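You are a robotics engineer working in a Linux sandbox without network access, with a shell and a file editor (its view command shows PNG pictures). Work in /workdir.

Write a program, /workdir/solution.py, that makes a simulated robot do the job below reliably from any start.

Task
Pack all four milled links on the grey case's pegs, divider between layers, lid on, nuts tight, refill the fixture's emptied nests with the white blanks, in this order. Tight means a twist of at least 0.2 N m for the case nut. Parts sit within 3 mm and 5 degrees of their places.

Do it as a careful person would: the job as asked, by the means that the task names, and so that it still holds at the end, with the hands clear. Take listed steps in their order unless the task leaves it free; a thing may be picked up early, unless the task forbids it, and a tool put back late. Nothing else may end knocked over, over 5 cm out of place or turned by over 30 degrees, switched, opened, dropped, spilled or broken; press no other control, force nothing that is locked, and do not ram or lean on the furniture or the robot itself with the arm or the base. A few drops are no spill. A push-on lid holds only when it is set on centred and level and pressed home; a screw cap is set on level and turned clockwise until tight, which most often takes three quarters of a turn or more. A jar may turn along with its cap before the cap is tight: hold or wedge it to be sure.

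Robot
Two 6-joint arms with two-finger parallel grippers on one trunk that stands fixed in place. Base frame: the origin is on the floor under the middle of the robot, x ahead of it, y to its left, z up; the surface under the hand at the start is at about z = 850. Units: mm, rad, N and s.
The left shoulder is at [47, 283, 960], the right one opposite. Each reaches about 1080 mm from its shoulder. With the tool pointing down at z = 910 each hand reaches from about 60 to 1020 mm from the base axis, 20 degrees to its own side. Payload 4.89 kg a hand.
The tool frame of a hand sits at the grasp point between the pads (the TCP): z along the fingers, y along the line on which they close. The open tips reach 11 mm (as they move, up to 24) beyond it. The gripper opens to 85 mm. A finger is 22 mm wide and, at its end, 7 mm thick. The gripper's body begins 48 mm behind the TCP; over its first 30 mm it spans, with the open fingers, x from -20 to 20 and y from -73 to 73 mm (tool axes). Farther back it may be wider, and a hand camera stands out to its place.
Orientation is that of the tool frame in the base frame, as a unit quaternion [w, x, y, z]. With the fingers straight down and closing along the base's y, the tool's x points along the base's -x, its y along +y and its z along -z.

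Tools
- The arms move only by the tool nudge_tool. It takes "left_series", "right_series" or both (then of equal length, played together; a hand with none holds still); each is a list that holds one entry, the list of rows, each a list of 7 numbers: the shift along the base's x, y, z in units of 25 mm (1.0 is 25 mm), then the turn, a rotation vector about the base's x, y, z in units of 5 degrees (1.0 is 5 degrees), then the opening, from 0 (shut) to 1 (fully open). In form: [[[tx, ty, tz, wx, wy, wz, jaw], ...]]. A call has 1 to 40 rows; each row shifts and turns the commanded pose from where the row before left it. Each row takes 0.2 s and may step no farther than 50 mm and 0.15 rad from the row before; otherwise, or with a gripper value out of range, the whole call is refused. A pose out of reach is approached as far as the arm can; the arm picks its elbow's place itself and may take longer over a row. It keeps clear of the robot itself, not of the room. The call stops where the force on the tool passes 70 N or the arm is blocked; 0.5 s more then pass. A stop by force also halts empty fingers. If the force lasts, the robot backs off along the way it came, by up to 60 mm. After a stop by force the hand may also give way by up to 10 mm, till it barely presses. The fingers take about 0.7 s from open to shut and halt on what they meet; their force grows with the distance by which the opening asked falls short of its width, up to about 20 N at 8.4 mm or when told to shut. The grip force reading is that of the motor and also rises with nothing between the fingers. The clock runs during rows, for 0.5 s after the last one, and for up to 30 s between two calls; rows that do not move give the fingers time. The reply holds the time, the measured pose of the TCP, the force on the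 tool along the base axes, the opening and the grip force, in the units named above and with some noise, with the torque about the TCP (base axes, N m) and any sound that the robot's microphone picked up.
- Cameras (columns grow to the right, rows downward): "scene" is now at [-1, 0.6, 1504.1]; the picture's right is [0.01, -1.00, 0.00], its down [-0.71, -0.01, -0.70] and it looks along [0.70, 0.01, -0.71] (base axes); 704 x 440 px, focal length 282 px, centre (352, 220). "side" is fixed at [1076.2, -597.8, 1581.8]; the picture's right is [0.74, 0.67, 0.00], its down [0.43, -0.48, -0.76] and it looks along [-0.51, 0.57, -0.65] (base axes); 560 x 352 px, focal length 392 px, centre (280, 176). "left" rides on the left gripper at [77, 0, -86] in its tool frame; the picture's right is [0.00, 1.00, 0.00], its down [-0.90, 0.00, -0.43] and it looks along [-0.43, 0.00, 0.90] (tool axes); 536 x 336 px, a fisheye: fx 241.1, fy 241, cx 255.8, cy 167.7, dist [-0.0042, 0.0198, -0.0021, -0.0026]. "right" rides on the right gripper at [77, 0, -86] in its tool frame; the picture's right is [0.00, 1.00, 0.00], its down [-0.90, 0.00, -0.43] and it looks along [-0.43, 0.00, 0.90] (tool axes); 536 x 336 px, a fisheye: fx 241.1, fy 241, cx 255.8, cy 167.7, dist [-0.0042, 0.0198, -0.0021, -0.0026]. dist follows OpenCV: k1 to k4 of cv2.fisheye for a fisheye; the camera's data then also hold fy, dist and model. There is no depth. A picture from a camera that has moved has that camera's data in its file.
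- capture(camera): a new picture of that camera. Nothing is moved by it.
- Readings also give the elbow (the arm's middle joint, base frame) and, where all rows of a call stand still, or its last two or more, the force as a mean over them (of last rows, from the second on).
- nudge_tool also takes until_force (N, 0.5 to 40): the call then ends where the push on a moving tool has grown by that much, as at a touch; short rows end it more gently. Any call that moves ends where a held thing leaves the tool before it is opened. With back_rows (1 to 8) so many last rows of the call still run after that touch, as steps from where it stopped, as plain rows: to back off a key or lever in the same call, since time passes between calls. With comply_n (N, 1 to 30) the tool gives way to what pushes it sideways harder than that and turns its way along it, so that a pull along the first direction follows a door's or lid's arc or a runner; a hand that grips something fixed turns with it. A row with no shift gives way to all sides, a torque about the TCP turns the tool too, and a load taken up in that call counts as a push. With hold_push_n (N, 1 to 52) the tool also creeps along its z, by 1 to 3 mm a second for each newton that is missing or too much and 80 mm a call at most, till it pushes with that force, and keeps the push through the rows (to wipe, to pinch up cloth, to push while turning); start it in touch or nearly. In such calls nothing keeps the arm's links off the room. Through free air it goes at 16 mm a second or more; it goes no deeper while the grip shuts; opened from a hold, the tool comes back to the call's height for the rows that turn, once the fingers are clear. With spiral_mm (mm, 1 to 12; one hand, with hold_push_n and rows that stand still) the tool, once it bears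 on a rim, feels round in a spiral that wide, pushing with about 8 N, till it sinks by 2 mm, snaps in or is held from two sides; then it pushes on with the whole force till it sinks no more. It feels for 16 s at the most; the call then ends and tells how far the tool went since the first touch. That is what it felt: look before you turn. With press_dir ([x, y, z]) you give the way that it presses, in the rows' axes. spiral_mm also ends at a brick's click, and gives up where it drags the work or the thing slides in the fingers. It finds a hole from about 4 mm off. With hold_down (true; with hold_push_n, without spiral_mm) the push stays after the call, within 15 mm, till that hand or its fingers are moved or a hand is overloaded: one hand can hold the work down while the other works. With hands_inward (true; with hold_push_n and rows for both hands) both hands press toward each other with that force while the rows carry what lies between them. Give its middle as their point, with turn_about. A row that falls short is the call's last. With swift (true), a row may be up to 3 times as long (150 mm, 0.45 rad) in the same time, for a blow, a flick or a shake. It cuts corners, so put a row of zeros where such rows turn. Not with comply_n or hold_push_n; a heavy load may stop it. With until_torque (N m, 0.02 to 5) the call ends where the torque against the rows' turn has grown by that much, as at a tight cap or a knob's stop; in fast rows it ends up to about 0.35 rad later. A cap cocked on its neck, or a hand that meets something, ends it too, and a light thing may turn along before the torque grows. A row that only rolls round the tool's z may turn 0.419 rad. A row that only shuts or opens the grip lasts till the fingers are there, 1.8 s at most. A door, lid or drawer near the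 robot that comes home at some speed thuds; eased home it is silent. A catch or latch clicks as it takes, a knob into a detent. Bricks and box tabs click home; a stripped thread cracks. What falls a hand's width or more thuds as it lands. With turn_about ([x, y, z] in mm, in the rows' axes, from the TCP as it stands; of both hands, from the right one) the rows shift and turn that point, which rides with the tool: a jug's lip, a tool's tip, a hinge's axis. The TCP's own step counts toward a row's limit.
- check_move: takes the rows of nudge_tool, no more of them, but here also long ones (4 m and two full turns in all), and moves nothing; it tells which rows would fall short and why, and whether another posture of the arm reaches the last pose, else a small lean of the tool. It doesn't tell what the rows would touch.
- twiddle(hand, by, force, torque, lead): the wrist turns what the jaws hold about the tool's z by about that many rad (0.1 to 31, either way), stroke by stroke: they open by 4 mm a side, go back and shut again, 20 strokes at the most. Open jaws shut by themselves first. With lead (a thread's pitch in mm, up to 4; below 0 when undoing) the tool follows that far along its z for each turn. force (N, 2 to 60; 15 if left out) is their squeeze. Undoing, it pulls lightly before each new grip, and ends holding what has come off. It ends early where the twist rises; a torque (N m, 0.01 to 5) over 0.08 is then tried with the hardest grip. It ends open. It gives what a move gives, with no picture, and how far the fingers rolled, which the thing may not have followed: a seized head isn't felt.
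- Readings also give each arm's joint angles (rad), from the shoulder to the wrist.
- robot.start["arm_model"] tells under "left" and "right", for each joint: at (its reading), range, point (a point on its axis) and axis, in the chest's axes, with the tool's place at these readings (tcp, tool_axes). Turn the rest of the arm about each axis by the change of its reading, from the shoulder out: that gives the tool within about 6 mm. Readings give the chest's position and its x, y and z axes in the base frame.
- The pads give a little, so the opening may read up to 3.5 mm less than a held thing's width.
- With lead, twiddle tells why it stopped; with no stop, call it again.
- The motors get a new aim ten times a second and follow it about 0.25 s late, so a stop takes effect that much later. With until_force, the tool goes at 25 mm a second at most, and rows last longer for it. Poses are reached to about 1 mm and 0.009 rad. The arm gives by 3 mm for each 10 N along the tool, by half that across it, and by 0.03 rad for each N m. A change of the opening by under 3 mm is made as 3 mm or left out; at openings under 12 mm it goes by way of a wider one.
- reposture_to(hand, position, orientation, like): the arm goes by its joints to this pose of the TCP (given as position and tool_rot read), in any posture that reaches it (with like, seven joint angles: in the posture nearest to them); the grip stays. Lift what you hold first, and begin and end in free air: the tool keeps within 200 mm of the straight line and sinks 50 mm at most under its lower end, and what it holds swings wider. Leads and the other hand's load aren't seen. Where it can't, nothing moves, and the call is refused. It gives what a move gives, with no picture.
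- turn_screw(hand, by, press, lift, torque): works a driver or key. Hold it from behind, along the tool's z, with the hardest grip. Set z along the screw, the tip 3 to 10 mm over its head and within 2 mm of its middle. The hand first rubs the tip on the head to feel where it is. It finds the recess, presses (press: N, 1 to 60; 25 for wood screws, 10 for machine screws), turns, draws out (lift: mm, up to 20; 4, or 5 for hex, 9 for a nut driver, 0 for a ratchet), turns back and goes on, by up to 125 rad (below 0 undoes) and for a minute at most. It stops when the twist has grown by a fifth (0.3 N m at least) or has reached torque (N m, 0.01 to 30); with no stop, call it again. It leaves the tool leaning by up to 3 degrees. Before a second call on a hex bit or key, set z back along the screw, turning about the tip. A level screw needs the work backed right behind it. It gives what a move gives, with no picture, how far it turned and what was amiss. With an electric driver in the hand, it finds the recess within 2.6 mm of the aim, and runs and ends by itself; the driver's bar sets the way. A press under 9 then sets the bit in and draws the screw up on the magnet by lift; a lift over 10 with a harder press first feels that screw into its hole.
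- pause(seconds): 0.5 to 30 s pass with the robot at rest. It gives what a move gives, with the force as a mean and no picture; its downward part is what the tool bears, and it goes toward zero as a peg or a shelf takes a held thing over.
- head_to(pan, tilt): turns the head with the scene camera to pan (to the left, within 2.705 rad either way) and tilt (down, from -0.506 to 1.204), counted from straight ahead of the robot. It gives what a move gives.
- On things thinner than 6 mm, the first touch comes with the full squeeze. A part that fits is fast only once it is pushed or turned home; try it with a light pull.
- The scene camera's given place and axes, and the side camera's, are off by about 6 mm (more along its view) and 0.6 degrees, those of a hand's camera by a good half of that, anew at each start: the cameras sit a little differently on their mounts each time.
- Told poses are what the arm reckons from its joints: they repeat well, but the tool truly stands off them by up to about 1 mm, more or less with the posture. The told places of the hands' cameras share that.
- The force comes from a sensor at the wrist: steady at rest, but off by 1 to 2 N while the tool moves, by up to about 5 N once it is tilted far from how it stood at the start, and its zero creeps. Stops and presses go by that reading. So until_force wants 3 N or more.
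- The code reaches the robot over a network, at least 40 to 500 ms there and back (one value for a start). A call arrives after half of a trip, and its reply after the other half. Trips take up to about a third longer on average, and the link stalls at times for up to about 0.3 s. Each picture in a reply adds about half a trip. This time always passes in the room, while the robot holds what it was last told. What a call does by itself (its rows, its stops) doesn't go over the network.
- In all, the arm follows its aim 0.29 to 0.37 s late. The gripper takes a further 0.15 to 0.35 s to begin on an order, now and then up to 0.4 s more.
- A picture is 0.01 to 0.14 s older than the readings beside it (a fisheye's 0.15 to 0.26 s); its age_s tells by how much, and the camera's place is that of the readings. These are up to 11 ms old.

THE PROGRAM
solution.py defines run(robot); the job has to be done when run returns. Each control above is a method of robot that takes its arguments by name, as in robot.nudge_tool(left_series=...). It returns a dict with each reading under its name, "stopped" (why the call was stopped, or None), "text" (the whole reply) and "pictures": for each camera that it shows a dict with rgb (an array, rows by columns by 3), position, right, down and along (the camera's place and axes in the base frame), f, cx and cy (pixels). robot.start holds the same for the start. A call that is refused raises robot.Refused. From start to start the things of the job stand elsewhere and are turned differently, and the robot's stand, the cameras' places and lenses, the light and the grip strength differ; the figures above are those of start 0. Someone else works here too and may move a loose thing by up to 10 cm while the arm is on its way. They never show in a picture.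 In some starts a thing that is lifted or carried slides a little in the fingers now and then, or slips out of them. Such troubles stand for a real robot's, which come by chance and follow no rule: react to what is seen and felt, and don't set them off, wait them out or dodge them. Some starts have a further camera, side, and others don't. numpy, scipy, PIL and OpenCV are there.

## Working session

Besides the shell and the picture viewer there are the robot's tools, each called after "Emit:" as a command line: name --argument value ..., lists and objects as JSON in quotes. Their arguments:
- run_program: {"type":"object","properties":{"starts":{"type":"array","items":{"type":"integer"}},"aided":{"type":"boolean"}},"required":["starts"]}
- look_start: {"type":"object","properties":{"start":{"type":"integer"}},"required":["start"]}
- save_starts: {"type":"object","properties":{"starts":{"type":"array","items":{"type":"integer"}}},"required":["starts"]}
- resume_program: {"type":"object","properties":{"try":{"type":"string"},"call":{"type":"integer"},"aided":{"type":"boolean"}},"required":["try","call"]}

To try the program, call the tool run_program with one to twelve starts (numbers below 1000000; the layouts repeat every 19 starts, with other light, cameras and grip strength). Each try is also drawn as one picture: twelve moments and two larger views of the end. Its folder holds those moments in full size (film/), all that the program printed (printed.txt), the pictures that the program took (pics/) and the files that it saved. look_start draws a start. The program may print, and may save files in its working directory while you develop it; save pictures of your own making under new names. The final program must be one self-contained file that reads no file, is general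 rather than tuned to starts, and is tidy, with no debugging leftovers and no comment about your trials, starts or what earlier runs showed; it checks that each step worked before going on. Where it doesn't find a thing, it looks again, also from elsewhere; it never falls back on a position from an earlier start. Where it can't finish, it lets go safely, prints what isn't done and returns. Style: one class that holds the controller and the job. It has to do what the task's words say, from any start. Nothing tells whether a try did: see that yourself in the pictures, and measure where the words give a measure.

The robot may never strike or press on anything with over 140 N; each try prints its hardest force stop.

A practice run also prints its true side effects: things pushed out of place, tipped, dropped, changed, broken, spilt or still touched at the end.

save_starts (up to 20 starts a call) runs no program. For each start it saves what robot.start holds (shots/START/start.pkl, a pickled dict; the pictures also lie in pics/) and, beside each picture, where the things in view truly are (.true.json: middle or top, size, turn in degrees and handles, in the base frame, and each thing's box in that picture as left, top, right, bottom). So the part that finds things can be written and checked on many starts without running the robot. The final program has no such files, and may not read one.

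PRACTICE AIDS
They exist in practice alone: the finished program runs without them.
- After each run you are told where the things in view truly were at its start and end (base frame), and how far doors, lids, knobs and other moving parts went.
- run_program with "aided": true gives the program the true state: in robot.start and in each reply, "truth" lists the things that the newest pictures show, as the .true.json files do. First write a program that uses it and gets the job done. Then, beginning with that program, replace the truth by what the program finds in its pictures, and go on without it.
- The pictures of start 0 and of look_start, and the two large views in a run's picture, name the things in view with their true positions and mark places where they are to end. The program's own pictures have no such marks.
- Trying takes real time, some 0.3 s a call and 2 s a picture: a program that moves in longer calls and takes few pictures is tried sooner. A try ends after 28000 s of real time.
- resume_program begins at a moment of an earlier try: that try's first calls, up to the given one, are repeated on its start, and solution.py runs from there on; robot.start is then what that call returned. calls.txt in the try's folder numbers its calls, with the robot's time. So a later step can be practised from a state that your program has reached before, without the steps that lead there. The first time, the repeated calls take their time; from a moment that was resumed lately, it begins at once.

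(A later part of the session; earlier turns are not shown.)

```bash
cd /workdir && ls && cat build.sh && wc -l src/* && cat src/1_head* src/2_arms*
```

```text
__pycache__
base.py
boxes.txt
build.sh
calL0.npy
crop.py
dev.py
e1.py
ed.py
exp1.py
exp2.py
exp3.py
exp4.py
exp5.py
geo.py
geo2.py
hz.py
kin.py
lay.py
lg.sh
mk3.sh
mont.py
nutdata.pkl
pics
pm.py
res.py
rl.sh
runs
rv.py
shots
solution.py
src
src_v14
src_v21
start0
t1.py
t10.py
t11.py
t12.py
t13.py
t14.py
t15.py
t16.py
t17.py
t18.py
t19.py
t2.py
t20.py
t21.py
t22.py
t23.py
t24.py
t25.py
t26.py
t27.py
t28.py
t29.py
t3.py
t4.py
t5.py
t6.py
t7.py
t8.py
t9.py
tq.py
v
vis.py
#!/bin/bash
# build.sh [final]
cd /workdir
if [ "$1" = final ]; then cat src/[0-9]_*.py | grep -v '#DBG$' > solution.py; else cat src/[0-9]_*.py > solution.py; fi
python3 -m py_compile solution.py && wc -l solution.py
  294 src/1_head.py
  145 src/2_arms.py
  239 src/3_vision.py
  143 src/4_find.py
  178 src/5_handle.py
  209 src/6_rescue.py
   75 src/7_nuts.py
  193 src/8_job.py
 1476 total
"""Packs the four milled links into their case, closes it and refills the fixture.

Every part is found by matching a model of its edges to the hand cameras' pictures. Before a part
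is set down, it and its place are measured in one and the same picture, so that the errors of arm
and camera cancel; the last millimetre is found by feel. Lengths are in mm and angles in degrees
unless a name says otherwise; poses are 4 x 4 matrices in the base frame. A part's own frame has
its origin in the middle of its underside and x along its length.
"""
import itertools
from types import SimpleNamespace

import cv2
import numpy as np
from scipy import fft, ndimage, optimize
from scipy.spatial.transform import Rotation

HANDS = ("left", "right")
SIDE = {"left": 1, "right": -1}
SHOULDER = {hand: (60.0, 420.0 * SIDE[hand], 960.0) for hand in HANDS}
ARM_LENGTH = 817.2
BENCH_Z = 850.0
FULL_OPENING = 85.3
UP = (0.0, 0.0, 1.0)
LEAN = 25.5  # of the tool, so that its camera looks straight down

# Points of the bench to look at, in this order, until a thing is found, and the headings and leans to look with.
LOOKOUTS = ((520, -200), (520, 200), (720, -380), (760, 0), (520, 0), (830, -80), (830, 140), (700, -180),
            (450, -450), (450, 420), (330, -150), (330, 150))
STANCES = ((0, 10), (90, LEAN), (90, 35), (-90, LEAN), (-90, 45), (0, -10), (0, -25))

# Length, width and height of the parts, and of the other postures in which they can come to rest after a fall.
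SIZE = {
    "link": (100, 32, 16), "blank": (100, 32, 16), "nut": (26, 26, 16), "divider": (134, 104, 3), "lid": (142, 112, 4),
    "bar on edge": (100, 16, 32), "link upside down": (100, 32, 16), "link on end": (16, 32, 100),
    "nut upside down": (26, 26, 16), "nut on edge": (16, 26, 26),
}
BARS, PLATES, ROUND = ("link", "blank"), ("divider", "lid"), ("nut", "nut upside down")
NUTS = (*ROUND, "nut on edge")
QUARTER_TURNED = {"link upside down": "link on end", "link on end": "link",
                  "nut upside down": "nut on edge", "nut on edge": "nut"}
GRIP_WIDTH = {**{kind: size[1] for kind, size in SIZE.items()}, "divider": 14, "lid": 60}
TIP_HEIGHT = {"link": 2, "blank": 2, "divider": 5, "lid": 6, "nut": 3, "bar on edge": 18, "nut upside down": 2, "nut on edge": 8}
CASE_FLOOR, CASE_RIM, STUD_TOP, STUD_X = 4.0, 43.0, 59.0, 82.0
PEG_X, PEG_Y, PEG_HEIGHT, KNOB_Y = 29.0, 34.0, 7.0, 36.0
TRAY_FLOOR, LOOSE_TOP = 4.0, 22.0
NUT_PITCH, NUT_OPENING = 1.0, 37.0
NUT_DROP = 6.5  # how far a nut slides down its stud before the thread takes
TIGHT = 0.2  # N m
NEST_FLOOR, NEST_WALL, NEST_PITCH, FIXTURE_TOP = 77.0, 20.0, 356.0, 101.0
NESTS = ("right nest", "left nest")
GUARD_CORNER = (-180.0, 118.0, 313.0)  # from the left nest; the spindle's guard lies beyond it on all three axes
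APRON = 490.0  # from the nests to the middle of the bench's front strip
LARGE = ("divider", "lid", "case", "closed case", *NESTS)
NEST_GRIP = {"right nest": (90, 6.5), "left nest": (-90, -11.5)}  # the tool's heading; where the fingers fit in
STANDS_AT = {"link": TRAY_FLOOR, "right nest": NEST_FLOOR, "left nest": NEST_FLOOR}

# Solid pieces, each as two corners and its height over the bench: of half the case, of a nest, of the fixture.
CASE_BLOCKS = (((-71, 53), (71, 56), CASE_RIM), ((68, -56), (71, 56), CASE_RIM), ((68, -11), (93, 11), CASE_RIM))
NEST_BLOCKS = (((-52, -44), (-39, 53), 93), ((16, -52), (43, -26), 91), ((16, 9), (43, 35), 91), ((43, -50), (75, 50), 93))
FIXTURE_BLOCKS = (((-24, -122), (90, 489), NEST_FLOOR), ((-26, -68), (86, -50), 97), ((-26, 406), (86, 424), 97),
                  ((-150, 72), (-24, 205), 60), ((-85, 62), (-45, 265), 72))

# Offsets to try where a part does not go in, in units of its play.
RING = [(0, 0), (1, 0), (-1, 0), (0.5, 0.9), (-0.5, -0.9), (-0.5, 0.9), (0.5, -0.9)]
PROBES = [(0, 0)] + RING + [(1.8 * x, 1.8 * y) for x, y in RING]

# How far a pose may stray from its first guess: shifts in mm, turns in degrees.
ON_BENCH = (20, 20, 0.15, 0.1, 0.1, 10)
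RESTING = (20, 20, 1.0, 0.1, 0.1, 10)
ON_UNKNOWN_LEVEL = (20, 20, 3.0, 0.1, 0.1, 10)
IN_HAND = (5, 5, 3.0, 1.5, 1.5, 5)
NOT_TIPPED = (5, 5, 0.3, 0.15, 0.15, 5)
SLID_DOWN = (0.3, 0.3, 6.0, 1.0, 1.0, 5)
FALLEN = (20, 20, 10.0, 8.0, 8.0, 10)
TIPS = ((20, 0, 0), (40, 0, 0), (0, 20, 0), (30, 12, 0), (30, -12, 0))  # further first guesses for a fallen part, either way

# Columns of an edge model, and the roles of its points: marks, such as holes, tell a part from what merely has its
# outline; details only help to place it. Points that face nowhere count only on the silhouette.
POINT, TANGENT, FACING, BRIGHTER, ROLE = slice(0, 3), slice(3, 6), slice(6, 9), 9, 10
OUTLINE, MARK, DETAIL = 0, 1, 2


def frame(x=0.0, y=0.0, z=0.0, yaw=0.0):
    pose = turn((0, 0, yaw))
    pose[:3, 3] = x, y, z
    return pose


def turn(degrees):
    pose = np.eye(4)
    pose[:3, :3] = cv2.Rodrigues(np.radians(np.asarray(degrees, float)))[0]
    return pose


def small_move(six):
    pose = turn(six[3:])
    pose[:3, 3] = six[:3]
    return pose


def six_of(pose):
    return np.r_[pose[:3, 3], Rotation.from_matrix(pose[:3, :3]).as_rotvec(degrees=True)]


def shifted(pose, x=0.0, y=0.0, z=0.0):
    return frame(x, y, z) @ pose


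def carried(pose, points):
    return np.asarray(points, float) @ pose[:3, :3].T + pose[:3, 3]


def yaw_of(pose):
    return float(np.degrees(np.arctan2(-pose[0, 1], pose[1, 1])))


def tilt_of(pose):
    return float(np.degrees(np.arccos(min(1.0, abs(pose[2, 2])))))


def levelled(pose):
    return frame(*pose[:3, 3], yaw_of(pose))


def apart(a, b):
    return float(np.linalg.norm(a[:2, 3] - b[:2, 3]))


def twist_between(a, b):
    """The turn about the vertical between two poses of a part whose ends are alike."""
    return (yaw_of(a) - yaw_of(b) + 90) % 180 - 90


def coincide(pose, seat, tolerance):
    """Whether a part whose ends are alike lies at this seat."""
    angle = max(tilt_of(pose), abs(twist_between(pose, seat)))
    return apart(pose, seat) < tolerance and (pose - seat)[2, 3] < tolerance + 0.5 and angle < tolerance + 1


def tool_pose(x, y, z, yaw=0.0, lean=0.0):
    """The fingers point down; a lean brings the camera over them and the wrist the other way."""
    return frame(x, y, z, yaw) @ turn((0, 180 + lean, 0))


def poses_between(start, goal, step):
    """Evenly spaced poses that end at the goal; the turn about the vertical never goes round the back."""
    shift, swing = goal[:3, 3] - start[:3, 3], yaw_of(goal) - yaw_of(start)
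    rest = six_of(frame(yaw=-swing) @ goal @ np.linalg.inv(start))[3:]
    count = int(np.ceil(max(1, np.linalg.norm(shift) / step, np.hypot(swing, np.linalg.norm(rest)) / 8)))
    upright = shifted(start, *-start[:3, 3])
    return [frame(*start[:3, 3] + shift * share, swing * share) @ turn(rest * share) @ upright
            for share in np.linspace(0, 1, count + 1)[1:]]


def approach(tool):
    """The pose from which the fingers come down around a part: above the grip, in the plane of their pads."""
    up = UP - tool[2, 1] * tool[:3, 1]
    return shifted(tool, *28 * up / np.linalg.norm(up))


def tip_reach(width):
    """How far the fingertips reach beyond the TCP at this opening."""
    return float(np.interp(width, (13, 25, 32, 38, 51, 65, 85), (25, 24.6, 24, 23.4, 21.3, 18.3, 11.5)))


def brassiness(colours):
    """About 0.5 for brass and 0 for grey or orange."""
    red, green, blue = np.moveaxis(colours, -1, 0)
    return np.clip((green - blue) / (green + blue + 12), 0, 1) * (0.95 * green < red) * (red < 1.9 * green)


def box_corners(xs, ys, zs):
    return np.array(list(itertools.product(xs, ys, zs)), float)


def edge(a, b, z, brighter=1, role=OUTLINE, facing=UP, margin=0.0, step=4.0):
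    """Points on a level edge; brighter tells whether its left side tends to be the brighter one."""
    a, b = np.array([*a, z], float), np.array([*b, z], float)
    length = np.linalg.norm(b - a)
    tangent = (b - a) / length
    count = max(2, round((length - 2 * margin) / step))
    along = margin + (np.arange(count) + 0.5) * (length - 2 * margin) / count
    return np.c_[a + along[:, None] * tangent, np.tile([*tangent, *facing, brighter, role], (count, 1))]


def rectangle(xs, ys, z, brighter=1, role=OUTLINE, margin=1.5, step=4.0, foot=False):
    """The edges of a top face, or those at the foot of a block, which show from their own side."""
    (x0, x1), (y0, y1) = sorted(xs), sorted(ys)
    corners = [(x0, y0), (x1, y0), (x1, y1), (x0, y1), (x0, y0)]
    outward = [(0, -1, 0), (1, 0, 0), (0, 1, 0), (-1, 0, 0)]
    return np.vstack([edge(corners[i], corners[i + 1], z, brighter, role, outward[i] if foot else UP, margin, step)
                      for i in range(4)])


def circle(x, y, z, radius, brighter=1, role=OUTLINE, count=16, facing=(0.0, 1.0)):
    """Points on a level circle; facing tells from where they show, in parts outward and upward."""
    angle = np.linspace(0, 2 * np.pi, count, endpoint=False)
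    cos, sin, one = np.cos(angle), np.sin(angle), np.ones(count)
    return np.c_[x + radius * cos, y + radius * sin, z * one, -sin, cos, 0 * one,
                 facing[0] * cos, facing[0] * sin, facing[1] * one, brighter * one, role * one]


def knurled_head(top, foot):
    """The rims, each as height and radius, where they outline a nut's head; the near top rim only glares."""
    return np.vstack([circle(0, 0, *top, count=36, facing=(-0.9, 0.35)), circle(0, 0, *foot, count=30, facing=(1, 0))])


def nut_on_edge():
    """A nut that stands on its knurls, with its top toward -x."""
    pose = frame(8, 0, 13) @ turn((0, -90, 0))
    model = np.vstack([circle(0, 0, z, radius, 0, count=count, facing=(0, 0))
                       for z, radius, count in ((15.4, 13.0, 36), (5.9, 12.65, 36), (0.3, 6.5, 18))])
    model[:, POINT], model[:, TANGENT] = carried(pose, model[:, POINT]), model[:, TANGENT] @ pose[:3, :3].T
    return model


def eared_outline(z, ear_end):
    """The outline that case and lid share: a plate with an ear at each end."""
    plate = rectangle((-71, 71), (-56, 56), z, margin=7)
    ears = [rectangle((s * 66, s * ear_end), (-11, 11), z, margin=5, step=2.0) for s in (1, -1)]
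    return np.vstack([plate[np.abs(plate[:, 1]) > 13]] + [e[np.abs(e[:, 0]) > 73] for e in ears])


def nest_model(out, plate_hole, blocks):
    """One end of the fixture, seen from the floor of its near nest; out is the way to that end."""
    plate_end = out * (plate_hole + 25)
    parts = [circle(x, out * plate_hole, 0.4, 4.5, -1, MARK) for x in (-0.7, 65.5)]
    parts += [circle(x, out * 59.05, 19.5, 5.9, -1, MARK) for x in (-7.7, 66.7)]
    parts += [edge((x, out * 78), (x, plate_end), 0.4, 0, margin=3) for x in (-24.4, 90.5)]
    parts += [edge((-24.4, plate_end), (90.5, plate_end), 0.4, 0, margin=3),
              edge((-25.6, out * 67.9), (86, out * 67.9), 19.5, 0, margin=3),
              rectangle((-51.8, -39), (-43.6, 53.1), 15.7),
              rectangle((43, 75), (-50, 50), 16, 0)]
    parts += [circle(29.5, y, 14.2, 6.5, 0) for y in blocks]
    return np.vstack(parts)


def build_models():
    bar = [rectangle((-50, 50), (-16, 16), 16, step=3.0),
           rectangle((-50, 50), (-16, 16), 0, 0, DETAIL, step=6.0, foot=True)]
    pegs = list(itertools.product((PEG_X, -PEG_X), (PEG_Y, -PEG_Y)))
    return {
        "blank": np.vstack(bar),
        "link": np.vstack(bar[:1] + [circle(s * PEG_Y, 0, 16, 3.85, -1, MARK, 20) for s in (1, -1)]),
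        "divider": np.vstack([rectangle((-67, 67), (-52, 52), 3, margin=5)]
                             + [circle(0, s * KNOB_Y, 20, 6.9, 0, DETAIL, 20) for s in (1, -1)]
                             + [circle(x, y, 10, 2.5, 0, DETAIL, 8) for x, y in pegs]),
        "lid": np.vstack([eared_outline(4, 94), rectangle((-30, 30), (-7, 7), 21, -1, DETAIL, 3, 6.0)]
                         + [circle(s * STUD_X, 0, 4, 3.4, -1, MARK) for s in (1, -1)]),
        "case": np.vstack([eared_outline(CASE_RIM, 93), rectangle((-68, 68), (-53, 53), CASE_RIM, -1, margin=5)]),
        "closed case": np.vstack([eared_outline(CASE_RIM + 4, 94),
                                  rectangle((-30, 30), (-7, 7), CASE_RIM + 21, -1, OUTLINE, 3, 6.0)]),
        "nut": np.vstack([knurled_head((15.4, 13.0), (5.9, 12.65)), circle(0, 0, 16, 2.95, -1, MARK)]),
        "nut upside down": np.vstack([knurled_head((10.1, 12.65), (0.6, 13.0)), circle(0, 0, 16, 2.95, -1, MARK),
                                      circle(0, 0, 16, 6.5, 0, DETAIL)]),
        "nut on edge": nut_on_edge(),
        "bar on edge": np.vstack([rectangle((-50, 50), (-8, 8), 32, step=3.0),
                                  rectangle((-50, 50), (-8, 8), 0, 0, DETAIL, step=6.0, foot=True)]
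                                 + [edge((s * 50, -s * 6), (s * 50, s * 6), 32, role=MARK, step=1.5) for s in (1, -1)]),
        "right nest": nest_model(-1, 96.6, (23.5, -36.5)),
        "left nest": nest_model(1, 107.5, (20, -42)),
    }


np.set_printoptions(suppress=True, linewidth=200)  #DBG
def trace(*a): print(*a, file=open("log.txt", "a"), flush=True)  #DBG
def show(f): return (f"<{f.kind} {show(f.pose)} sup {f.support:.2f} hol {f.marks:.2f} seen {f.seen:.2f} dbt {f.doubt:.2f}>" if hasattr(f, "kind") else "None" if f is None else "(%.1f %.1f %.1f y%.2f t%.2f)" % (*f[:3, 3], yaw_of(f), tilt_of(f)))  #DBG
MODELS = build_models()
CAMERA_MOUNT = frame(77, 0, -86) @ turn((0, -LEAN, 0)) @ turn((0, 0, 90))
CAMERA_BODY = carried(CAMERA_MOUNT, box_corners((-25, 0, 25), (-20, 20), (-35, 5)))


class LinkPacker:
    """The controller and the job. A step that cannot go on raises RuntimeError."""

    def __init__(self, robot):
        self.robot = robot
        self.readings = dict(robot.start)
        self.aim = {hand: self.pose(hand) for hand in HANDS}
        self.jaw = {hand: 1.0 for hand in HANDS}
        self.parked = set()
        self.mount_error = {hand: np.eye(4) for hand in HANDS}
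        self.bench = {hand: BENCH_Z for hand in HANDS}
        self.held = {hand: None for hand in HANDS}
        self.overviews = []
        self.first_views = []  # of the whole work area, before anything was moved
        self.case = None
        self.divider_in_case = frame(z=CASE_FLOOR + 16)
        self.nests = {}
        self.placed = []
        self.free_spots = []
        self.lost_at = None  # where the part at hand went astray
        self.laid_at = None  # where it was laid down again
        self.failed_grips = []

    # ------------------------------------------------------------------ arms

    def pose(self, hand):
        pose = frame(*self.readings[hand + "_position"])
        pose[:3, :3] = Rotation.from_quat(np.roll(self.readings[hand + "_tool_rot"], -1)).as_matrix()
        return pose

    def width(self, hand):
        return self.readings[hand + "_gripper_width"]

    @staticmethod
    def wrist_joints(hand, tool):
        """The joint at the forearm's end and the one behind the tool, with the tool at this pose."""
        wrist, offset = carried(tool, (0, 0, -242.0)), 133.3 * SIDE[hand]
        x, y, _ = wrist - SHOULDER[hand]
        heading = np.arctan2(y, x) + np.arcsin(offset / max(np.hypot(x, y), 134.0))
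        across = np.array([-np.sin(heading), np.cos(heading), 0.0])
        axis = np.cross(tool[:3, 2], across)
        return np.array([wrist + offset * across - 99.7 * axis / np.linalg.norm(axis), wrist])

    def spare_reach(self, hand, tool):
        """How much farther the arm could stretch with its tool at this pose."""
        return ARM_LENGTH - float(np.linalg.norm(self.wrist_joints(hand, tool)[0] - SHOULDER[hand]))

    def near_guard(self, hand, tool):
        """Whether the wrist would come close to the spindle's guard."""
        if not self.nests:
            return False
        gaps = np.maximum(carried(self.nests["left nest"], GUARD_CORNER) - self.wrist_joints(hand, tool), 0)
        return np.linalg.norm(gaps, axis=1).min() < 85

    def within_reach(self, hand, tool):
        """The pose, taken to the right as far as the guard needs and drawn back as far as the arm does."""
        poses = (shifted(tool, y=-aside) for aside in range(0, 400, 5))
        tool = next((pose for pose in poses if not self.near_guard(hand, pose)), tool)
        poses = (shifted(tool, x=-back) for back in range(0, 200, 5))
        return next((pose for pose in poses if self.spare_reach(hand, pose) > 8), tool)

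    def move(self, hand, *goals, opening=None, step=45.0, still=0, **options):
        """Moves the tool through these poses and tells why it was stopped, or None."""
        if opening is not None:
            self.jaw[hand] = min(1.0, opening / FULL_OPENING)
        path = [self.aim[hand], *goals]
        poses = path[:1] + [pose for a, b in zip(path, path[1:]) for pose in poses_between(a, b, step)]
        poses += path[-1:] * still
        rows = [[*map(float, np.r_[(b - a)[:3, 3] / 25, six_of(b @ np.linalg.inv(a))[3:] / 5]), self.jaw[hand]]
                for a, b in zip(poses, poses[1:])]
        for first in range(0, len(rows), 40):
            self.readings.update(self.robot.nudge_tool(**{hand + "_series": [rows[first:first + 40]]}, **options))
            if self.readings["stopped"]:
                break
        stopped = self.readings["stopped"]
        drift = six_of(np.linalg.inv(path[-1]) @ self.pose(hand))
        lost_track = stopped or "hold_push_n" in options or np.abs(drift).max() > 3
        self.aim[hand] = self.pose(hand) if lost_track else path[-1] @ small_move(0.25 * drift)
        if stopped or np.abs(drift).max() > 3: trace("   move", hand, show(path[-1]), "->", show(self.pose(hand)), self.readings[hand + "_wrist_force"], self.width(hand), (stopped or "")[:150])  #DBG
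        if self.held[hand]:
            self.check_hold(hand)
        return stopped

    def set_opening(self, hand, opening):
        self.move(hand, opening=opening, still=1)

    def settle(self, hand, goal, tolerance):
        """The joints stop a little off their aim, differently each time: comes back until they are close."""
        for attempt in range(6):
            self.move(hand, shifted(goal, z=5) @ frame(1.5, 1.5, 0, 1.5), goal)
            miss = np.hypot(apart(self.pose(hand), goal), twist_between(self.pose(hand), goal))
            if miss < tolerance + 0.04 * attempt:
                break
        trace("   settle", attempt, round(miss, 2))  #DBG

    def obstacles(self):
        """Roomy boxes around the case, the fixture and its vise, each as pose, two corners and height."""
        if not self.nests:
            return [(frame(), (-2000, -2000), (2000, 2000), FIXTURE_TOP)]
        nest = self.nests["right nest"]
        return [(self.case, (-71, -56), (71, 56), CASE_RIM + 4), (self.case, (-95, -13), (95, 13), CASE_RIM + 25),
                (nest, (-55, -122), (120, 490), FIXTURE_TOP), (nest, (-155, 70), (120, 260), FIXTURE_TOP)]

    def blocks(self):
        """Boxes that closely fit the case's walls, the fixture and the parts in their places."""
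        boxes = [(self.case @ frame(yaw=yaw), *box) for yaw in (0, 180) for box in CASE_BLOCKS]
        boxes += [(nest, *box) for nest in self.nests.values() for box in NEST_BLOCKS]
        boxes += [(self.nests["right nest"], *box) for box in FIXTURE_BLOCKS]
        for place in self.placed:
            seat, (length, width, height) = place.seat(), SIZE[place.kind]
            boxes.append((seat, (-length / 2, -width / 2), (length / 2, width / 2), seat[2, 3] - BENCH_Z + height))
        return boxes

    def depths(self, hand, points, boxes, floor=0.0, margin=0.0):
        """How deep these points lie under the tops of the boxes, or elsewhere under this height over the bench."""
        tops = np.full(len(points), floor)
        for pose, low, high, top in boxes:
            local = carried(np.linalg.inv(pose), points)[:, :2]
            inside = np.all((local + margin > low) & (local - margin < high), axis=1)
            tops[inside] = np.maximum(tops[inside], top)
        return self.bench[hand] + tops - points[:, 2]

    def rise_needed(self, hand, tool):
        """How much higher the tool has to be for gripper, camera and load to clear all things."""
        held = self.held[hand]
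        solids = self.gripper_solids(self.width(hand)) + [CAMERA_BODY]
        solids += self.part_solids(held.kind, held.grip) if held else self.gripper_solids(FULL_OPENING)
        points = carried(tool, np.vstack(solids))
        return 14 + self.depths(hand, points, self.obstacles(), LOOSE_TOP if held else STUD_TOP, 22).max()

    def raised(self, hand, tool):
        return shifted(tool, z=max(0.0, self.rise_needed(hand, tool)))

    def travel(self, hand, goal, opening=None):
        """Goes to the goal with the other arm out of the way."""
        self.park(HANDS[hand == "left"])
        self.parked.discard(hand)
        self.fly(hand, goal, opening)

    def fly(self, hand, goal, opening=None):
        """Goes up, across and down to the goal; a load is carried gently and no higher than it has to be."""
        step = 25.0 if self.held[hand] else 45.0
        way = [self.within_reach(hand, pose) for pose in [self.aim[hand], *poses_between(self.aim[hand], goal, step - 1)]]
        heights = ndimage.maximum_filter1d([pose[2, 3] + self.rise_needed(hand, pose) for pose in way], 3)
        way = [self.within_reach(hand, shifted(pose, z=max(0.0, z - pose[2, 3]))) for pose, z in zip(way, heights)]
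        stopped = way[0][2, 3] > self.aim[hand][2, 3] + 1 and self.move(hand, way[0], step=step)
        stopped = stopped or self.move(hand, *way[1:], goal, opening=opening, step=step, still=2)
        if stopped:
            self.move(hand, shifted(self.pose(hand), -15, 0, 15))
            raise RuntimeError(f"the {hand} arm was stopped on its way")
        if np.linalg.norm(self.pose(hand)[:3, 3] - goal[:3, 3]) > 15:
            raise RuntimeError(f"the {hand} arm did not reach its goal")

    def park(self, hand):
        if hand not in self.parked:
            self.fly(hand, tool_pose(330, 430 * SIDE[hand], 1080), None if self.held[hand] else FULL_OPENING)
            self.parked.add(hand)

    def lower(self, hand, depth, force=4.0, step=4.0):
        """Lowers the tool by this much or until it touches, and tells whether it touched."""
        return bool(self.move(hand, shifted(self.aim[hand], z=-depth), step=step, until_force=force))

    def check_hold(self, hand):
        held = self.held[hand]
        if self.width(hand) < GRIP_WIDTH[held.kind] - 5 or "left the" in (self.readings["stopped"] or ""):
            self.held[hand], self.lost_at = None, self.pose(hand) @ held.grip
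            raise RuntimeError(f"the {held.kind} slipped out of the fingers")
```

```bash
cd /workdir && cat src/3_vision* src/4_find*
```

```text
    # ------------------------------------------------------------------ pictures

    def look(self, hand):
        self.shots = getattr(self, "shots", 0) + 1; trace("   picture", self.shots, hand, show(self.pose(hand)), self.width(hand), "t", self.readings["t"])  #DBG
        self.readings.update(self.robot.capture(camera=hand))
        return self.view_of(hand, self.readings["pictures"][hand], self.pose(hand), self.width(hand))

    def view_of(self, hand, picture, tool, width):
        """A picture with its camera's corrected pose and a map of the pixels that show the room."""
        told = np.eye(4)
        u, _, vt = np.linalg.svd(np.array([picture["right"], picture["down"], picture["along"]], float).T)
        told[:3, :3], told[:3, 3] = u @ vt, picture["position"]
        image = cv2.GaussianBlur(picture["rgb"].astype(np.float32), (0, 0), 0.7)
        view = SimpleNamespace(hand=hand, lens=picture, image=image, tool=tool, told=told,
                               camera=told @ self.mount_error[hand])
        rows, columns = np.indices(image.shape[:2])
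        view.clear = np.hypot(columns - picture["cx"], rows - picture["cy"]) < 1.1 * picture["f"]
        view.clear[:3] = view.clear[-3:] = view.clear[:, :3] = view.clear[:, -3:] = False
        view = self.without(view, [carried(view.tool, solid) for solid in self.gripper_solids(width)])
        slope = np.linalg.norm(image[:, 2:] - image[:, :-2], axis=2)[view.clear[:, 1:-1]] / 2
        view.faint = float(np.clip(3.0 * np.percentile(slope, 30), 1.5, 5.0))
        return view

    @staticmethod
    def gripper_solids(width):
        """Convex pieces that cover the gripper, in the tool frame."""
        half, tip = width / 2, tip_reach(width)
        elbow_y, elbow_z = np.interp(width, (0, 85), (54, 64)), np.interp(width, (0, 85), (-58, -84))
        slices = [
            ((11.5, half, half + 7.5, tip), (11.5, half, half + 14, tip - 38)),
            ((13, half, half + 15, tip - 38), (13, half + 1, half + 32, tip - 48), (13, half + 1, half + 32, tip - 57)),
            ((20, half + 1, half + 14, tip - 42), (20, 5, 21, -77)),
            ((14, half + 18, half + 32, tip - 51), (14, elbow_y - 12, elbow_y + 9, elbow_z)),
            ((22, 0, 42, -52), (38, 0, 42, -80)),
        ]
        return [np.vstack([box_corners((-x, 0, x), (side * y0, side * y1), (z,)) for x, y0, y1, z in piece])
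                for piece in slices for side in (1, -1)]

    @staticmethod
    def part_solids(kind, pose):
        boxes = [SIZE[kind]] + ([(188, 22, 4), (60, 14, 22)] if kind == "lid" else [])
        spread = np.linspace(-0.5, 0.5, 5)
        return [carried(pose, box_corners(x * spread, y * spread, (0, z))) for x, y, z in boxes]

    def without(self, view, solids):
        """The view with all that these convex solids hide left out."""
        hidden = np.zeros(view.clear.shape, np.uint8)
        for solid in solids:
            cv2.fillConvexPoly(hidden, cv2.convexHull(np.round(self.project(view, solid)).astype(np.int32)), 1)
        clear = view.clear & (cv2.dilate(hidden, np.ones((5, 5), np.uint8)) == 0)
        return SimpleNamespace(**{**vars(view), "clear": clear})

    @staticmethod
    def project(view, points):
        local = (points - view.camera[:3, 3]) @ view.camera[:3, :3]
        lens = view.lens
        radius = np.hypot(local[..., 0], local[..., 1]) + 1e-9
        angle = np.minimum(np.arctan2(radius, local[..., 2]), 1.45)
        scale = angle * np.polyval([*lens["dist"][::-1], 1.0], angle ** 2) / radius
        return local[..., :2] * scale[..., None] * (lens["f"], lens["fy"]) + (lens["cx"], lens["cy"])

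    @staticmethod
    def shows(view, pixels):
        height, width = view.clear.shape
        columns, rows = np.moveaxis(np.round(pixels).astype(int), -1, 0)
        return view.clear[np.clip(rows, 0, height - 1), np.clip(columns, 0, width - 1)]

    def colours(self, view, pose, points):
        """The colours at those of a part's points that show."""
        pixels = self.project(view, carried(pose, points))
        columns, rows = np.round(pixels[self.shows(view, pixels)]).astype(int).T
        return view.image[rows, columns] + 1.0

    def colour(self, view, pose, points):
        colours = self.colours(view, pose, points)
        return np.median(colours, axis=0) if len(colours) >= 3 else None

    # ------------------------------------------------------------------ edge models

    def visible_edges(self, view, model, pose):
        """The model's points that the camera can see; those that lie in the case may be behind its walls."""
        points = carried(pose, model[:, POINT])
        sight, pixels = view.camera[:3, 3] - points, self.project(view, points)
        seen = np.sum(sight * (model[:, FACING] @ pose[:3, :3].T), axis=1) > 0.15 * np.linalg.norm(sight, axis=1)
        if not model[:, FACING].any():
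            seen[cv2.convexHull(pixels.astype(np.float32), returnPoints=False).ravel()] = True
        if self.case is not None:
            depth = self.case[2, 3] + CASE_RIM - points[:, 2]
            in_case, at_rim = (np.abs(carried(np.linalg.inv(self.case), spots)[:, :2])
                               for spots in (points, points + sight * (depth / sight[:, 2])[:, None]))
            seen &= (depth < 6) | np.any(in_case > (72, 57), axis=1) | np.all(at_rim < (66.5, 51.5), axis=1)
        return model[seen & self.shows(view, pixels)]

    def measure_edges(self, view, model, pose, radius):
        """For each model point: the nearest fitting edge across it, its normal and a weight."""
        points = carried(pose, model[:, POINT])
        pixels = self.project(view, points)
        along = self.project(view, points + 0.1 * model[:, TANGENT] @ pose[:3, :3].T) - pixels
        along /= np.linalg.norm(along, axis=1, keepdims=True)
        normal = np.c_[along[:, 1], -along[:, 0]]
        steps = np.arange(-radius - 0.75, radius + 0.8, 0.25)
        profiles = []
        for aside in (-0.8, 0.0, 0.8):
            at = (pixels + aside * along)[:, None] + normal[:, None] * steps[:, None]
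            profiles.append(cv2.remap(view.image, at.astype(np.float32), None, cv2.INTER_CUBIC))
        profile = sum(profiles) / 3
        slope, steps = profile[:, 4:] - profile[:, :-4], steps[2:-2]
        strength = np.linalg.norm(slope, axis=2)
        crosswise = np.linalg.norm(profiles[2] - profiles[0], axis=2)[:, 2:-2] / 1.6
        merit = np.sqrt(strength) * np.exp(-0.5 * (steps / (0.6 * radius)) ** 2)
        merit *= np.where(slope.sum(axis=2) * model[:, BRIGHTER, None] < 0, 0.5, 1.0)
        merit *= (strength > view.faint) & (crosswise < 0.6 * strength)
        merit = merit[:, 1:-1] * ((strength[:, 1:-1] >= strength[:, :-2]) & (strength[:, 1:-1] > strength[:, 2:]))
        index, best = np.arange(len(points)), merit.argmax(axis=1) + 1
        before, peak, after = (strength[index, best + k] for k in (-1, 0, 1))
        offset = steps[best] + 0.125 * np.clip((before - after) / np.minimum(before - 2 * peak + after, -1e-6), -1, 1)
        weight = (merit.max(axis=1) > 0) * np.minimum(1.0, peak / (4 * view.faint))
        return pixels + normal * offset[:, None], normal, weight

    def fit(self, views, kind, guess, freedom=RESTING, radii=(5, 3.5, 2.5, 1.5, 1.5)):
        """Refines a part's pose on the edges in these views and tells how well the result is borne out."""
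        pose, whole = guess, MODELS[kind]
        stiffness = np.diag(1.0 / np.square(freedom))
        if kind in ROUND:
            stiffness[5, 5] = 100.0
        for radius in radii:
            shown = [(view, self.visible_edges(view, whole, pose)) for view in views]
            if min(len(model) for _, model in shown) < 12:
                return SimpleNamespace(kind=kind, pose=guess, support=0.0, marks=0.0, seen=0.0, doubt=np.inf)
            measured = [self.measure_edges(view, model, pose, radius) for view, model in shown]
            found, normal, weight = map(np.concatenate, zip(*measured))

            def misses(trial):
                pixels = np.vstack([self.project(view, carried(trial, model[:, POINT])) for view, model in shown])
                return np.sum((pixels - found) * normal, axis=1)

            miss = misses(pose)
            jacobian = np.stack([(misses(pose @ small_move(0.01 * unit)) - miss) / 0.01 for unit in np.eye(6)], axis=1)
            for _ in range(4):
                trust = weight / (1 + (4 * miss / radius) ** 2) / 0.5 ** 2
                information = jacobian.T @ (jacobian * trust[:, None]) + stiffness
                pull = jacobian.T @ (trust * miss) + stiffness @ six_of(np.linalg.inv(guess) @ pose)
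                pose = pose @ small_move(-np.linalg.solve(information, pull))
                miss = misses(pose)
        matched = (weight > 0) & (np.abs(miss) < 0.9)
        roles = np.concatenate([model[:, ROLE] for _, model in shown])
        main, marks = roles != DETAIL, roles == MARK
        spread = np.sqrt(np.diag(np.linalg.inv(information)))
        return SimpleNamespace(
            kind=kind, pose=pose,
            support=matched[main].sum() / max(main.sum(), 1),
            marks=matched[marks].sum() / max(marks.sum(), 1),
            seen=main.sum() / np.sum(whole[:, ROLE] != DETAIL) / len(views),
            doubt=float(max(spread[0], spread[1], spread[5])))

    def edge_directions(self, view, xs, ys, z):
        """Edge directions on a level plane, as complex numbers of twice their angle."""
        points = np.stack(np.broadcast_arrays(xs[:, None], ys[None, :], z), axis=-1)
        pixels = self.project(view, points)
        pixels_per_cell = (xs[1] - xs[0]) * view.lens["f"] / np.linalg.norm(points - view.camera[:3, 3], axis=-1)
        plan = cv2.remap(view.image, pixels.astype(np.float32), None, cv2.INTER_LINEAR)
        slope = cv2.Sobel(plan, cv2.CV_32F, 0, 1, scale=1 / 8) + 1j * cv2.Sobel(plan, cv2.CV_32F, 1, 0, scale=1 / 8)
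        energy = np.sum(np.abs(slope) ** 2, axis=2) + (1.5 * view.faint * pixels_per_cell) ** 2
        return (np.sum(slope ** 2, axis=2) / energy * self.shows(view, pixels)).astype(np.complex64)

    def candidates(self, view, kind, centre, reach, swing, cell, count):
        """The level poses around centre at which the part's outline matches the picture best."""
        model = MODELS[kind][MODELS[kind][:, ROLE] != DETAIL]
        radius = np.hypot(model[:, 0], model[:, 1]).max()
        size = fft.next_fast_len(int(2 * (reach + radius) / cell) + 4)
        offsets = (np.arange(size) - size // 2) * cell
        xs, ys = centre[0, 3] + offsets, centre[1, 3] + offsets
        levels = np.round(model[:, 2] / 8)
        layers = [(model[levels == level], fft.fft2(self.edge_directions(
            view, xs, ys, centre[2, 3] + model[levels == level, 2].mean()))) for level in np.unique(levels)]
        steps = 0 if kind == "nut" else int(np.ceil(swing / np.degrees(1.8 * cell / radius)))
        best, best_yaw = np.full((size, size), -1.0), np.zeros((size, size))
        for yaw in yaw_of(centre) + np.linspace(-swing, swing, 2 * steps + 1) * (steps > 0):
            spin, product = np.exp(1j * np.radians(yaw)), 0
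            for points, spectrum in layers:
                at = (points[:, 0] + 1j * points[:, 1]) * spin / cell
                template = np.zeros((size, size), np.complex64)
                np.add.at(template, (np.round(at.real).astype(int), np.round(at.imag).astype(int)),
                          -((points[:, 3] + 1j * points[:, 4]) * spin) ** 2)
                product = product + spectrum * np.conj(fft.fft2(template))
            score = fft.ifft2(product).real / len(model)
            best_yaw[score > best] = yaw
            best = np.maximum(best, score)
        best[np.maximum.outer(np.abs(offsets), np.abs(offsets)) > reach] = -1
        rows, columns = np.nonzero((best == ndimage.maximum_filter(best, int(8 / cell) | 1)) & (best > 0.08))
        order = np.argsort(-best[rows, columns])[:count]
        return [frame(xs[i], ys[j], centre[2, 3], best_yaw[i, j]) for i, j in zip(rows[order], columns[order])]

    def looks_right(self, view, found):
        """Whether colours and marks agree with the kind of part that was matched."""
        kind, pose = found.kind, found.pose
        if kind in ("link", "bar on edge"):
            return found.marks > (0.45 if kind == "link" else 0.65)
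        if kind not in ("nut", "blank", *PLATES):
            return True
        length, width, height = SIZE[kind]
        spread = np.array((-0.35, -0.2, 0.2, 0.35))
        top = self.colour(view, pose, box_corners(length * spread * (0.9 if kind == "nut" else 1), width * spread, (height,)))
        if top is None:
            return False
        red, green, blue = top
        if kind == "divider":
            return red > 1.4 * green and red > 2.0 * blue
        if kind == "nut":
            return found.marks > 0.3 and brassiness(top) > 0.2
        if kind == "lid":
            handle = self.colour(view, pose, box_corners((-20, -10, 0, 10, 20), (-2, 2), (20,)))
            return red < 1.5 * green and (handle is None or handle.sum() < 0.8 * top.sum())
        around = self.colours(view, pose, rectangle((-60, 60), (-32, 32), 0)[:, POINT])
        if len(around) < 10 or np.mean(around[:, 2] / around[:, 0] > 1.35 * blue / red) > 0.6:
            return False  # the blanks in the blue tray are of aluminium
        marks = self.fit([view], "link", pose, (0.05,) * 6, radii=(1.5,)).marks
        return marks < 0.45 and red < 1.5 * blue and top.sum() > 1.15 * np.percentile(around.sum(axis=1), 40)

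    def search(self, view, kind, centre, reach, swing=90.0, freedom=RESTING, count=8):
        """All parts of this kind within reach of centre, the best matched first."""
        distance = np.linalg.norm(view.camera[:3, 3] - centre[:3, 3])
        cell = float(np.clip(max(distance / 170, reach / 200), 1.0, 2.2))
        guesses = self.candidates(view, kind, centre, reach, swing, cell, count)
        if freedom == FALLEN:
            top = frame(z=SIZE[kind][2])
            guesses += [guess @ top @ turn(way * np.array(tip)) @ np.linalg.inv(top)
                        for guess in guesses[:3] for tip in TIPS for way in (1, -1)]
        results = [self.fit([view], kind, guess, freedom) for guess in (centre, *guesses)]
        return self.ranked(found for found in results if found.support > 0.55 and found.seen > 0.3
                           and found.doubt < 4 and self.looks_right(view, found))

    @staticmethod
    def ranked(results):
        """The matches from the best down, each thing only once."""
        results = sorted(results, key=lambda found: -(found.support - 0.3) * np.sqrt(found.seen))
        return [a for i, a in enumerate(results)
                if all(apart(a.pose, b.pose) > (80 if a.kind in LARGE else 20) for b in results[:i])]

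    # ------------------------------------------------------------------ finding things

    @staticmethod
    def viewpoint(place, distance, yaw=0.0, lean=LEAN):
        """The tool pose from which the camera looks at the place from this far away."""
        tool = tool_pose(0, 0, 0, yaw, lean)
        return shifted(tool, *place[:3, 3] - carried(tool @ CAMERA_MOUNT, (0, 0, distance)))

    @staticmethod
    def nearer_hand(place):
        return HANDS[int(place[1, 3] < -50 - 0.4 * max(0, place[0, 3] - 750))]

    def look_over(self, place, distance, hand=None, aside=(0, 0)):
        """Looks down at a place, in the first stance that the arm reaches well, or else from as near as it gets."""
        hand = hand or self.nearer_hand(place)
        poses = [self.raised(hand, self.viewpoint(place, distance, yaw * SIDE[hand], lean) @ frame(*aside))
                 for yaw, lean in STANCES]
        pose = max(poses, key=lambda pose: min(self.spare_reach(hand, pose), 15) - 300 * self.near_guard(hand, pose))
        self.travel(hand, self.within_reach(hand, pose), FULL_OPENING)
        return self.look(hand)

    def survey(self, x, y):
        view = self.look_over(frame(x, y, BENCH_Z), 340)
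        view.centre, view.disturbed = (x, y), []
        view.shot = self.shots  #DBG
        self.overviews.append(view)
        return view

    def sightings(self, kind, views):
        """What these overviews show of one kind of thing, the best matched first."""
        results = []
        for view in views:
            view.camera = view.told @ self.mount_error[view.hand]
            centre = frame(*view.centre, self.bench[view.hand] + STANDS_AT.get(kind, 0))
            swing = 8 if kind in NESTS else 90
            for found in self.search(view, kind, centre, 280, swing, ON_UNKNOWN_LEVEL, count=20 if kind == "nut" else 10):
                if self.is_loose(kind, found.pose) and all(apart(found.pose, pose) > 20 for _, pose in view.disturbed):
                    results.append(found)
        trace("  sightings", *map(show, self.ranked(results)))  #DBG
        return self.ranked(results)

    def hints(self, kind):
        """Yields where a thing seems to be: first from the pictures at hand, then from new ones."""
        tried = []
        for lookout in (None, *LOOKOUTS):
            for found in self.sightings(kind, [self.survey(*lookout)] if lookout else self.overviews)[:3]:
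                if sum(apart(found.pose, pose) < 15 for pose in tried) < 2:
                    tried.append(found.pose)
                    yield found.pose

    def is_loose(self, kind, pose):
        """Whether this is neither a part already in its place nor an aluminium blank in a tray or a rear nest."""
        if kind == "blank":
            x, y, _ = pose[:3, 3] - self.nests["right nest"][:3, 3]
            if x > -215 and y < -200 or any(apart(pose, nest @ frame(x=59)) < 15 for nest in self.nests.values()):
                return False
        return all(kind != place.kind or np.linalg.norm((pose - place.seat())[:3, 3]) > 11 for place in self.placed)

    def clutter(self, spot):
        """The share of sharp edges that the first overviews show on the bench around this spot."""
        patch = box_corners(np.arange(-80, 100, 3), np.arange(-130, 130, 3), (0,))
        edges = [SimpleNamespace(**{**vars(view), "image": ndimage.morphological_gradient(view.image.mean(axis=2), 3)})
                 for view in self.first_views[:2]]
        return np.mean(np.concatenate([self.colours(view, frame(*spot, BENCH_Z), patch) for view in edges]) > 30)

    def calibrate(self, hand):
        """Finds how the hand's camera sits on its mount, and the bench's height, from views of a plate."""
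        for kind in ("lid", "divider")[::-SIDE[hand]]:
            for hint in self.hints(kind):
                views = self.views_around(hand, kind, hint)
                if views and self.adjust_mount(hand, kind, views):
                    return
        raise RuntimeError(f"no plate was found to check the {hand} camera on")

    def views_around(self, hand, kind, pose):
        """Pictures of a part from several sides, each with the part's pose in it; begins anew if that moves."""
        stances = ((0, 0, 235, 0), (0, 25, 215, 120), (0, 25, 215, -120), (-80, 28, 205, 0), (0, 25, 320, 0), (80, 28, 205, 0))
        views = []
        for _ in range(14):
            yaw, lean, distance, aside = stances[len(views)]
            tool = self.viewpoint(pose, distance, yaw * SIDE[hand], lean) @ frame(y=aside)
            self.travel(hand, self.within_reach(hand, tool), FULL_OPENING)
            view = self.look(hand)
            results = [found for found in self.search(view, kind, pose, 130, freedom=(20, 20, 5, 1, 1, 10)) if found.support > 0.75]
            trace("  calibration view", *map(show, results))  #DBG
            if not results:
                return None
            turned = results[0].pose @ frame(yaw=180 * (abs(six_of(np.linalg.inv(pose) @ results[0].pose)[5]) > 90))
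            if apart(turned, pose) > (22 if views else 40):
                views = []
            else:
                views.append((view, turned))
            pose = levelled(turned)
            if len(views) == len(stances):
                return views
        return None

    def adjust_mount(self, hand, kind, views):
        first = levelled(views[0][1])

        def unpack(values):
            return small_move(values[:6]), shifted(first, *values[6:9]) @ frame(yaw=values[9])

        def misses(values):
            mount_error, part = unpack(values)
            terms = [values[:6] / (3, 3, 3, 0.4, 0.4, 0.4)]
            for view, model, (found, normal, weight) in measurements:
                view.camera = view.told @ mount_error
                pixels = self.project(view, carried(part, model[:, POINT]))
                terms.append(np.sum((pixels - found) * normal, axis=1) * np.sqrt(weight) / 0.4)
            return np.concatenate(terms)

        measurements = []
        for view, pose in views:
            model = self.visible_edges(view, MODELS[kind][MODELS[kind][:, ROLE] != DETAIL], pose)
            measurements.append((view, model, self.measure_edges(view, model, pose, 1.5)))
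        result = optimize.least_squares(misses, np.zeros(10), loss="soft_l1")
        trace("calibrate", hand, kind, result.x.round(2), show(unpack(result.x)[1]), "miss80", round(np.percentile(np.abs(result.fun), 80), 3))  #DBG
        if np.percentile(np.abs(result.fun), 80) > 1.5:
            return False
        self.mount_error[hand], part = unpack(result.x)
        self.bench[hand] = part[2, 3]
        return True

    def find_fixed(self, kind):
        """Finds the case or a nest and makes sure of it from close by."""
        for hint in self.hints(kind):
            view = self.look_over(hint, 260 if kind == "case" else 200, "left" if kind in NESTS else None)
            found = self.find_near(view, kind, hint)
            if found and found.support > 0.75 and found.seen > 0.6:
                return found.pose
        raise RuntimeError(f"the {kind} was not found")

    def find_near(self, view, kind, last, least=0.65):
        """The case or a nest in this view, at or around the pose where it was last seen."""
        guess = frame(*last[:2, 3], self.bench[view.hand] + STANDS_AT.get(kind, 0), yaw_of(last))
        for reach, swing in ((8, 3), (130, 8 if kind in NESTS else 45)):
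            results = self.search(view, kind, guess, reach, swing, count=4)
            trace("  near", *map(show, results))  #DBG
            if results and results[0].support > least:
                return results[0]
        return None
```

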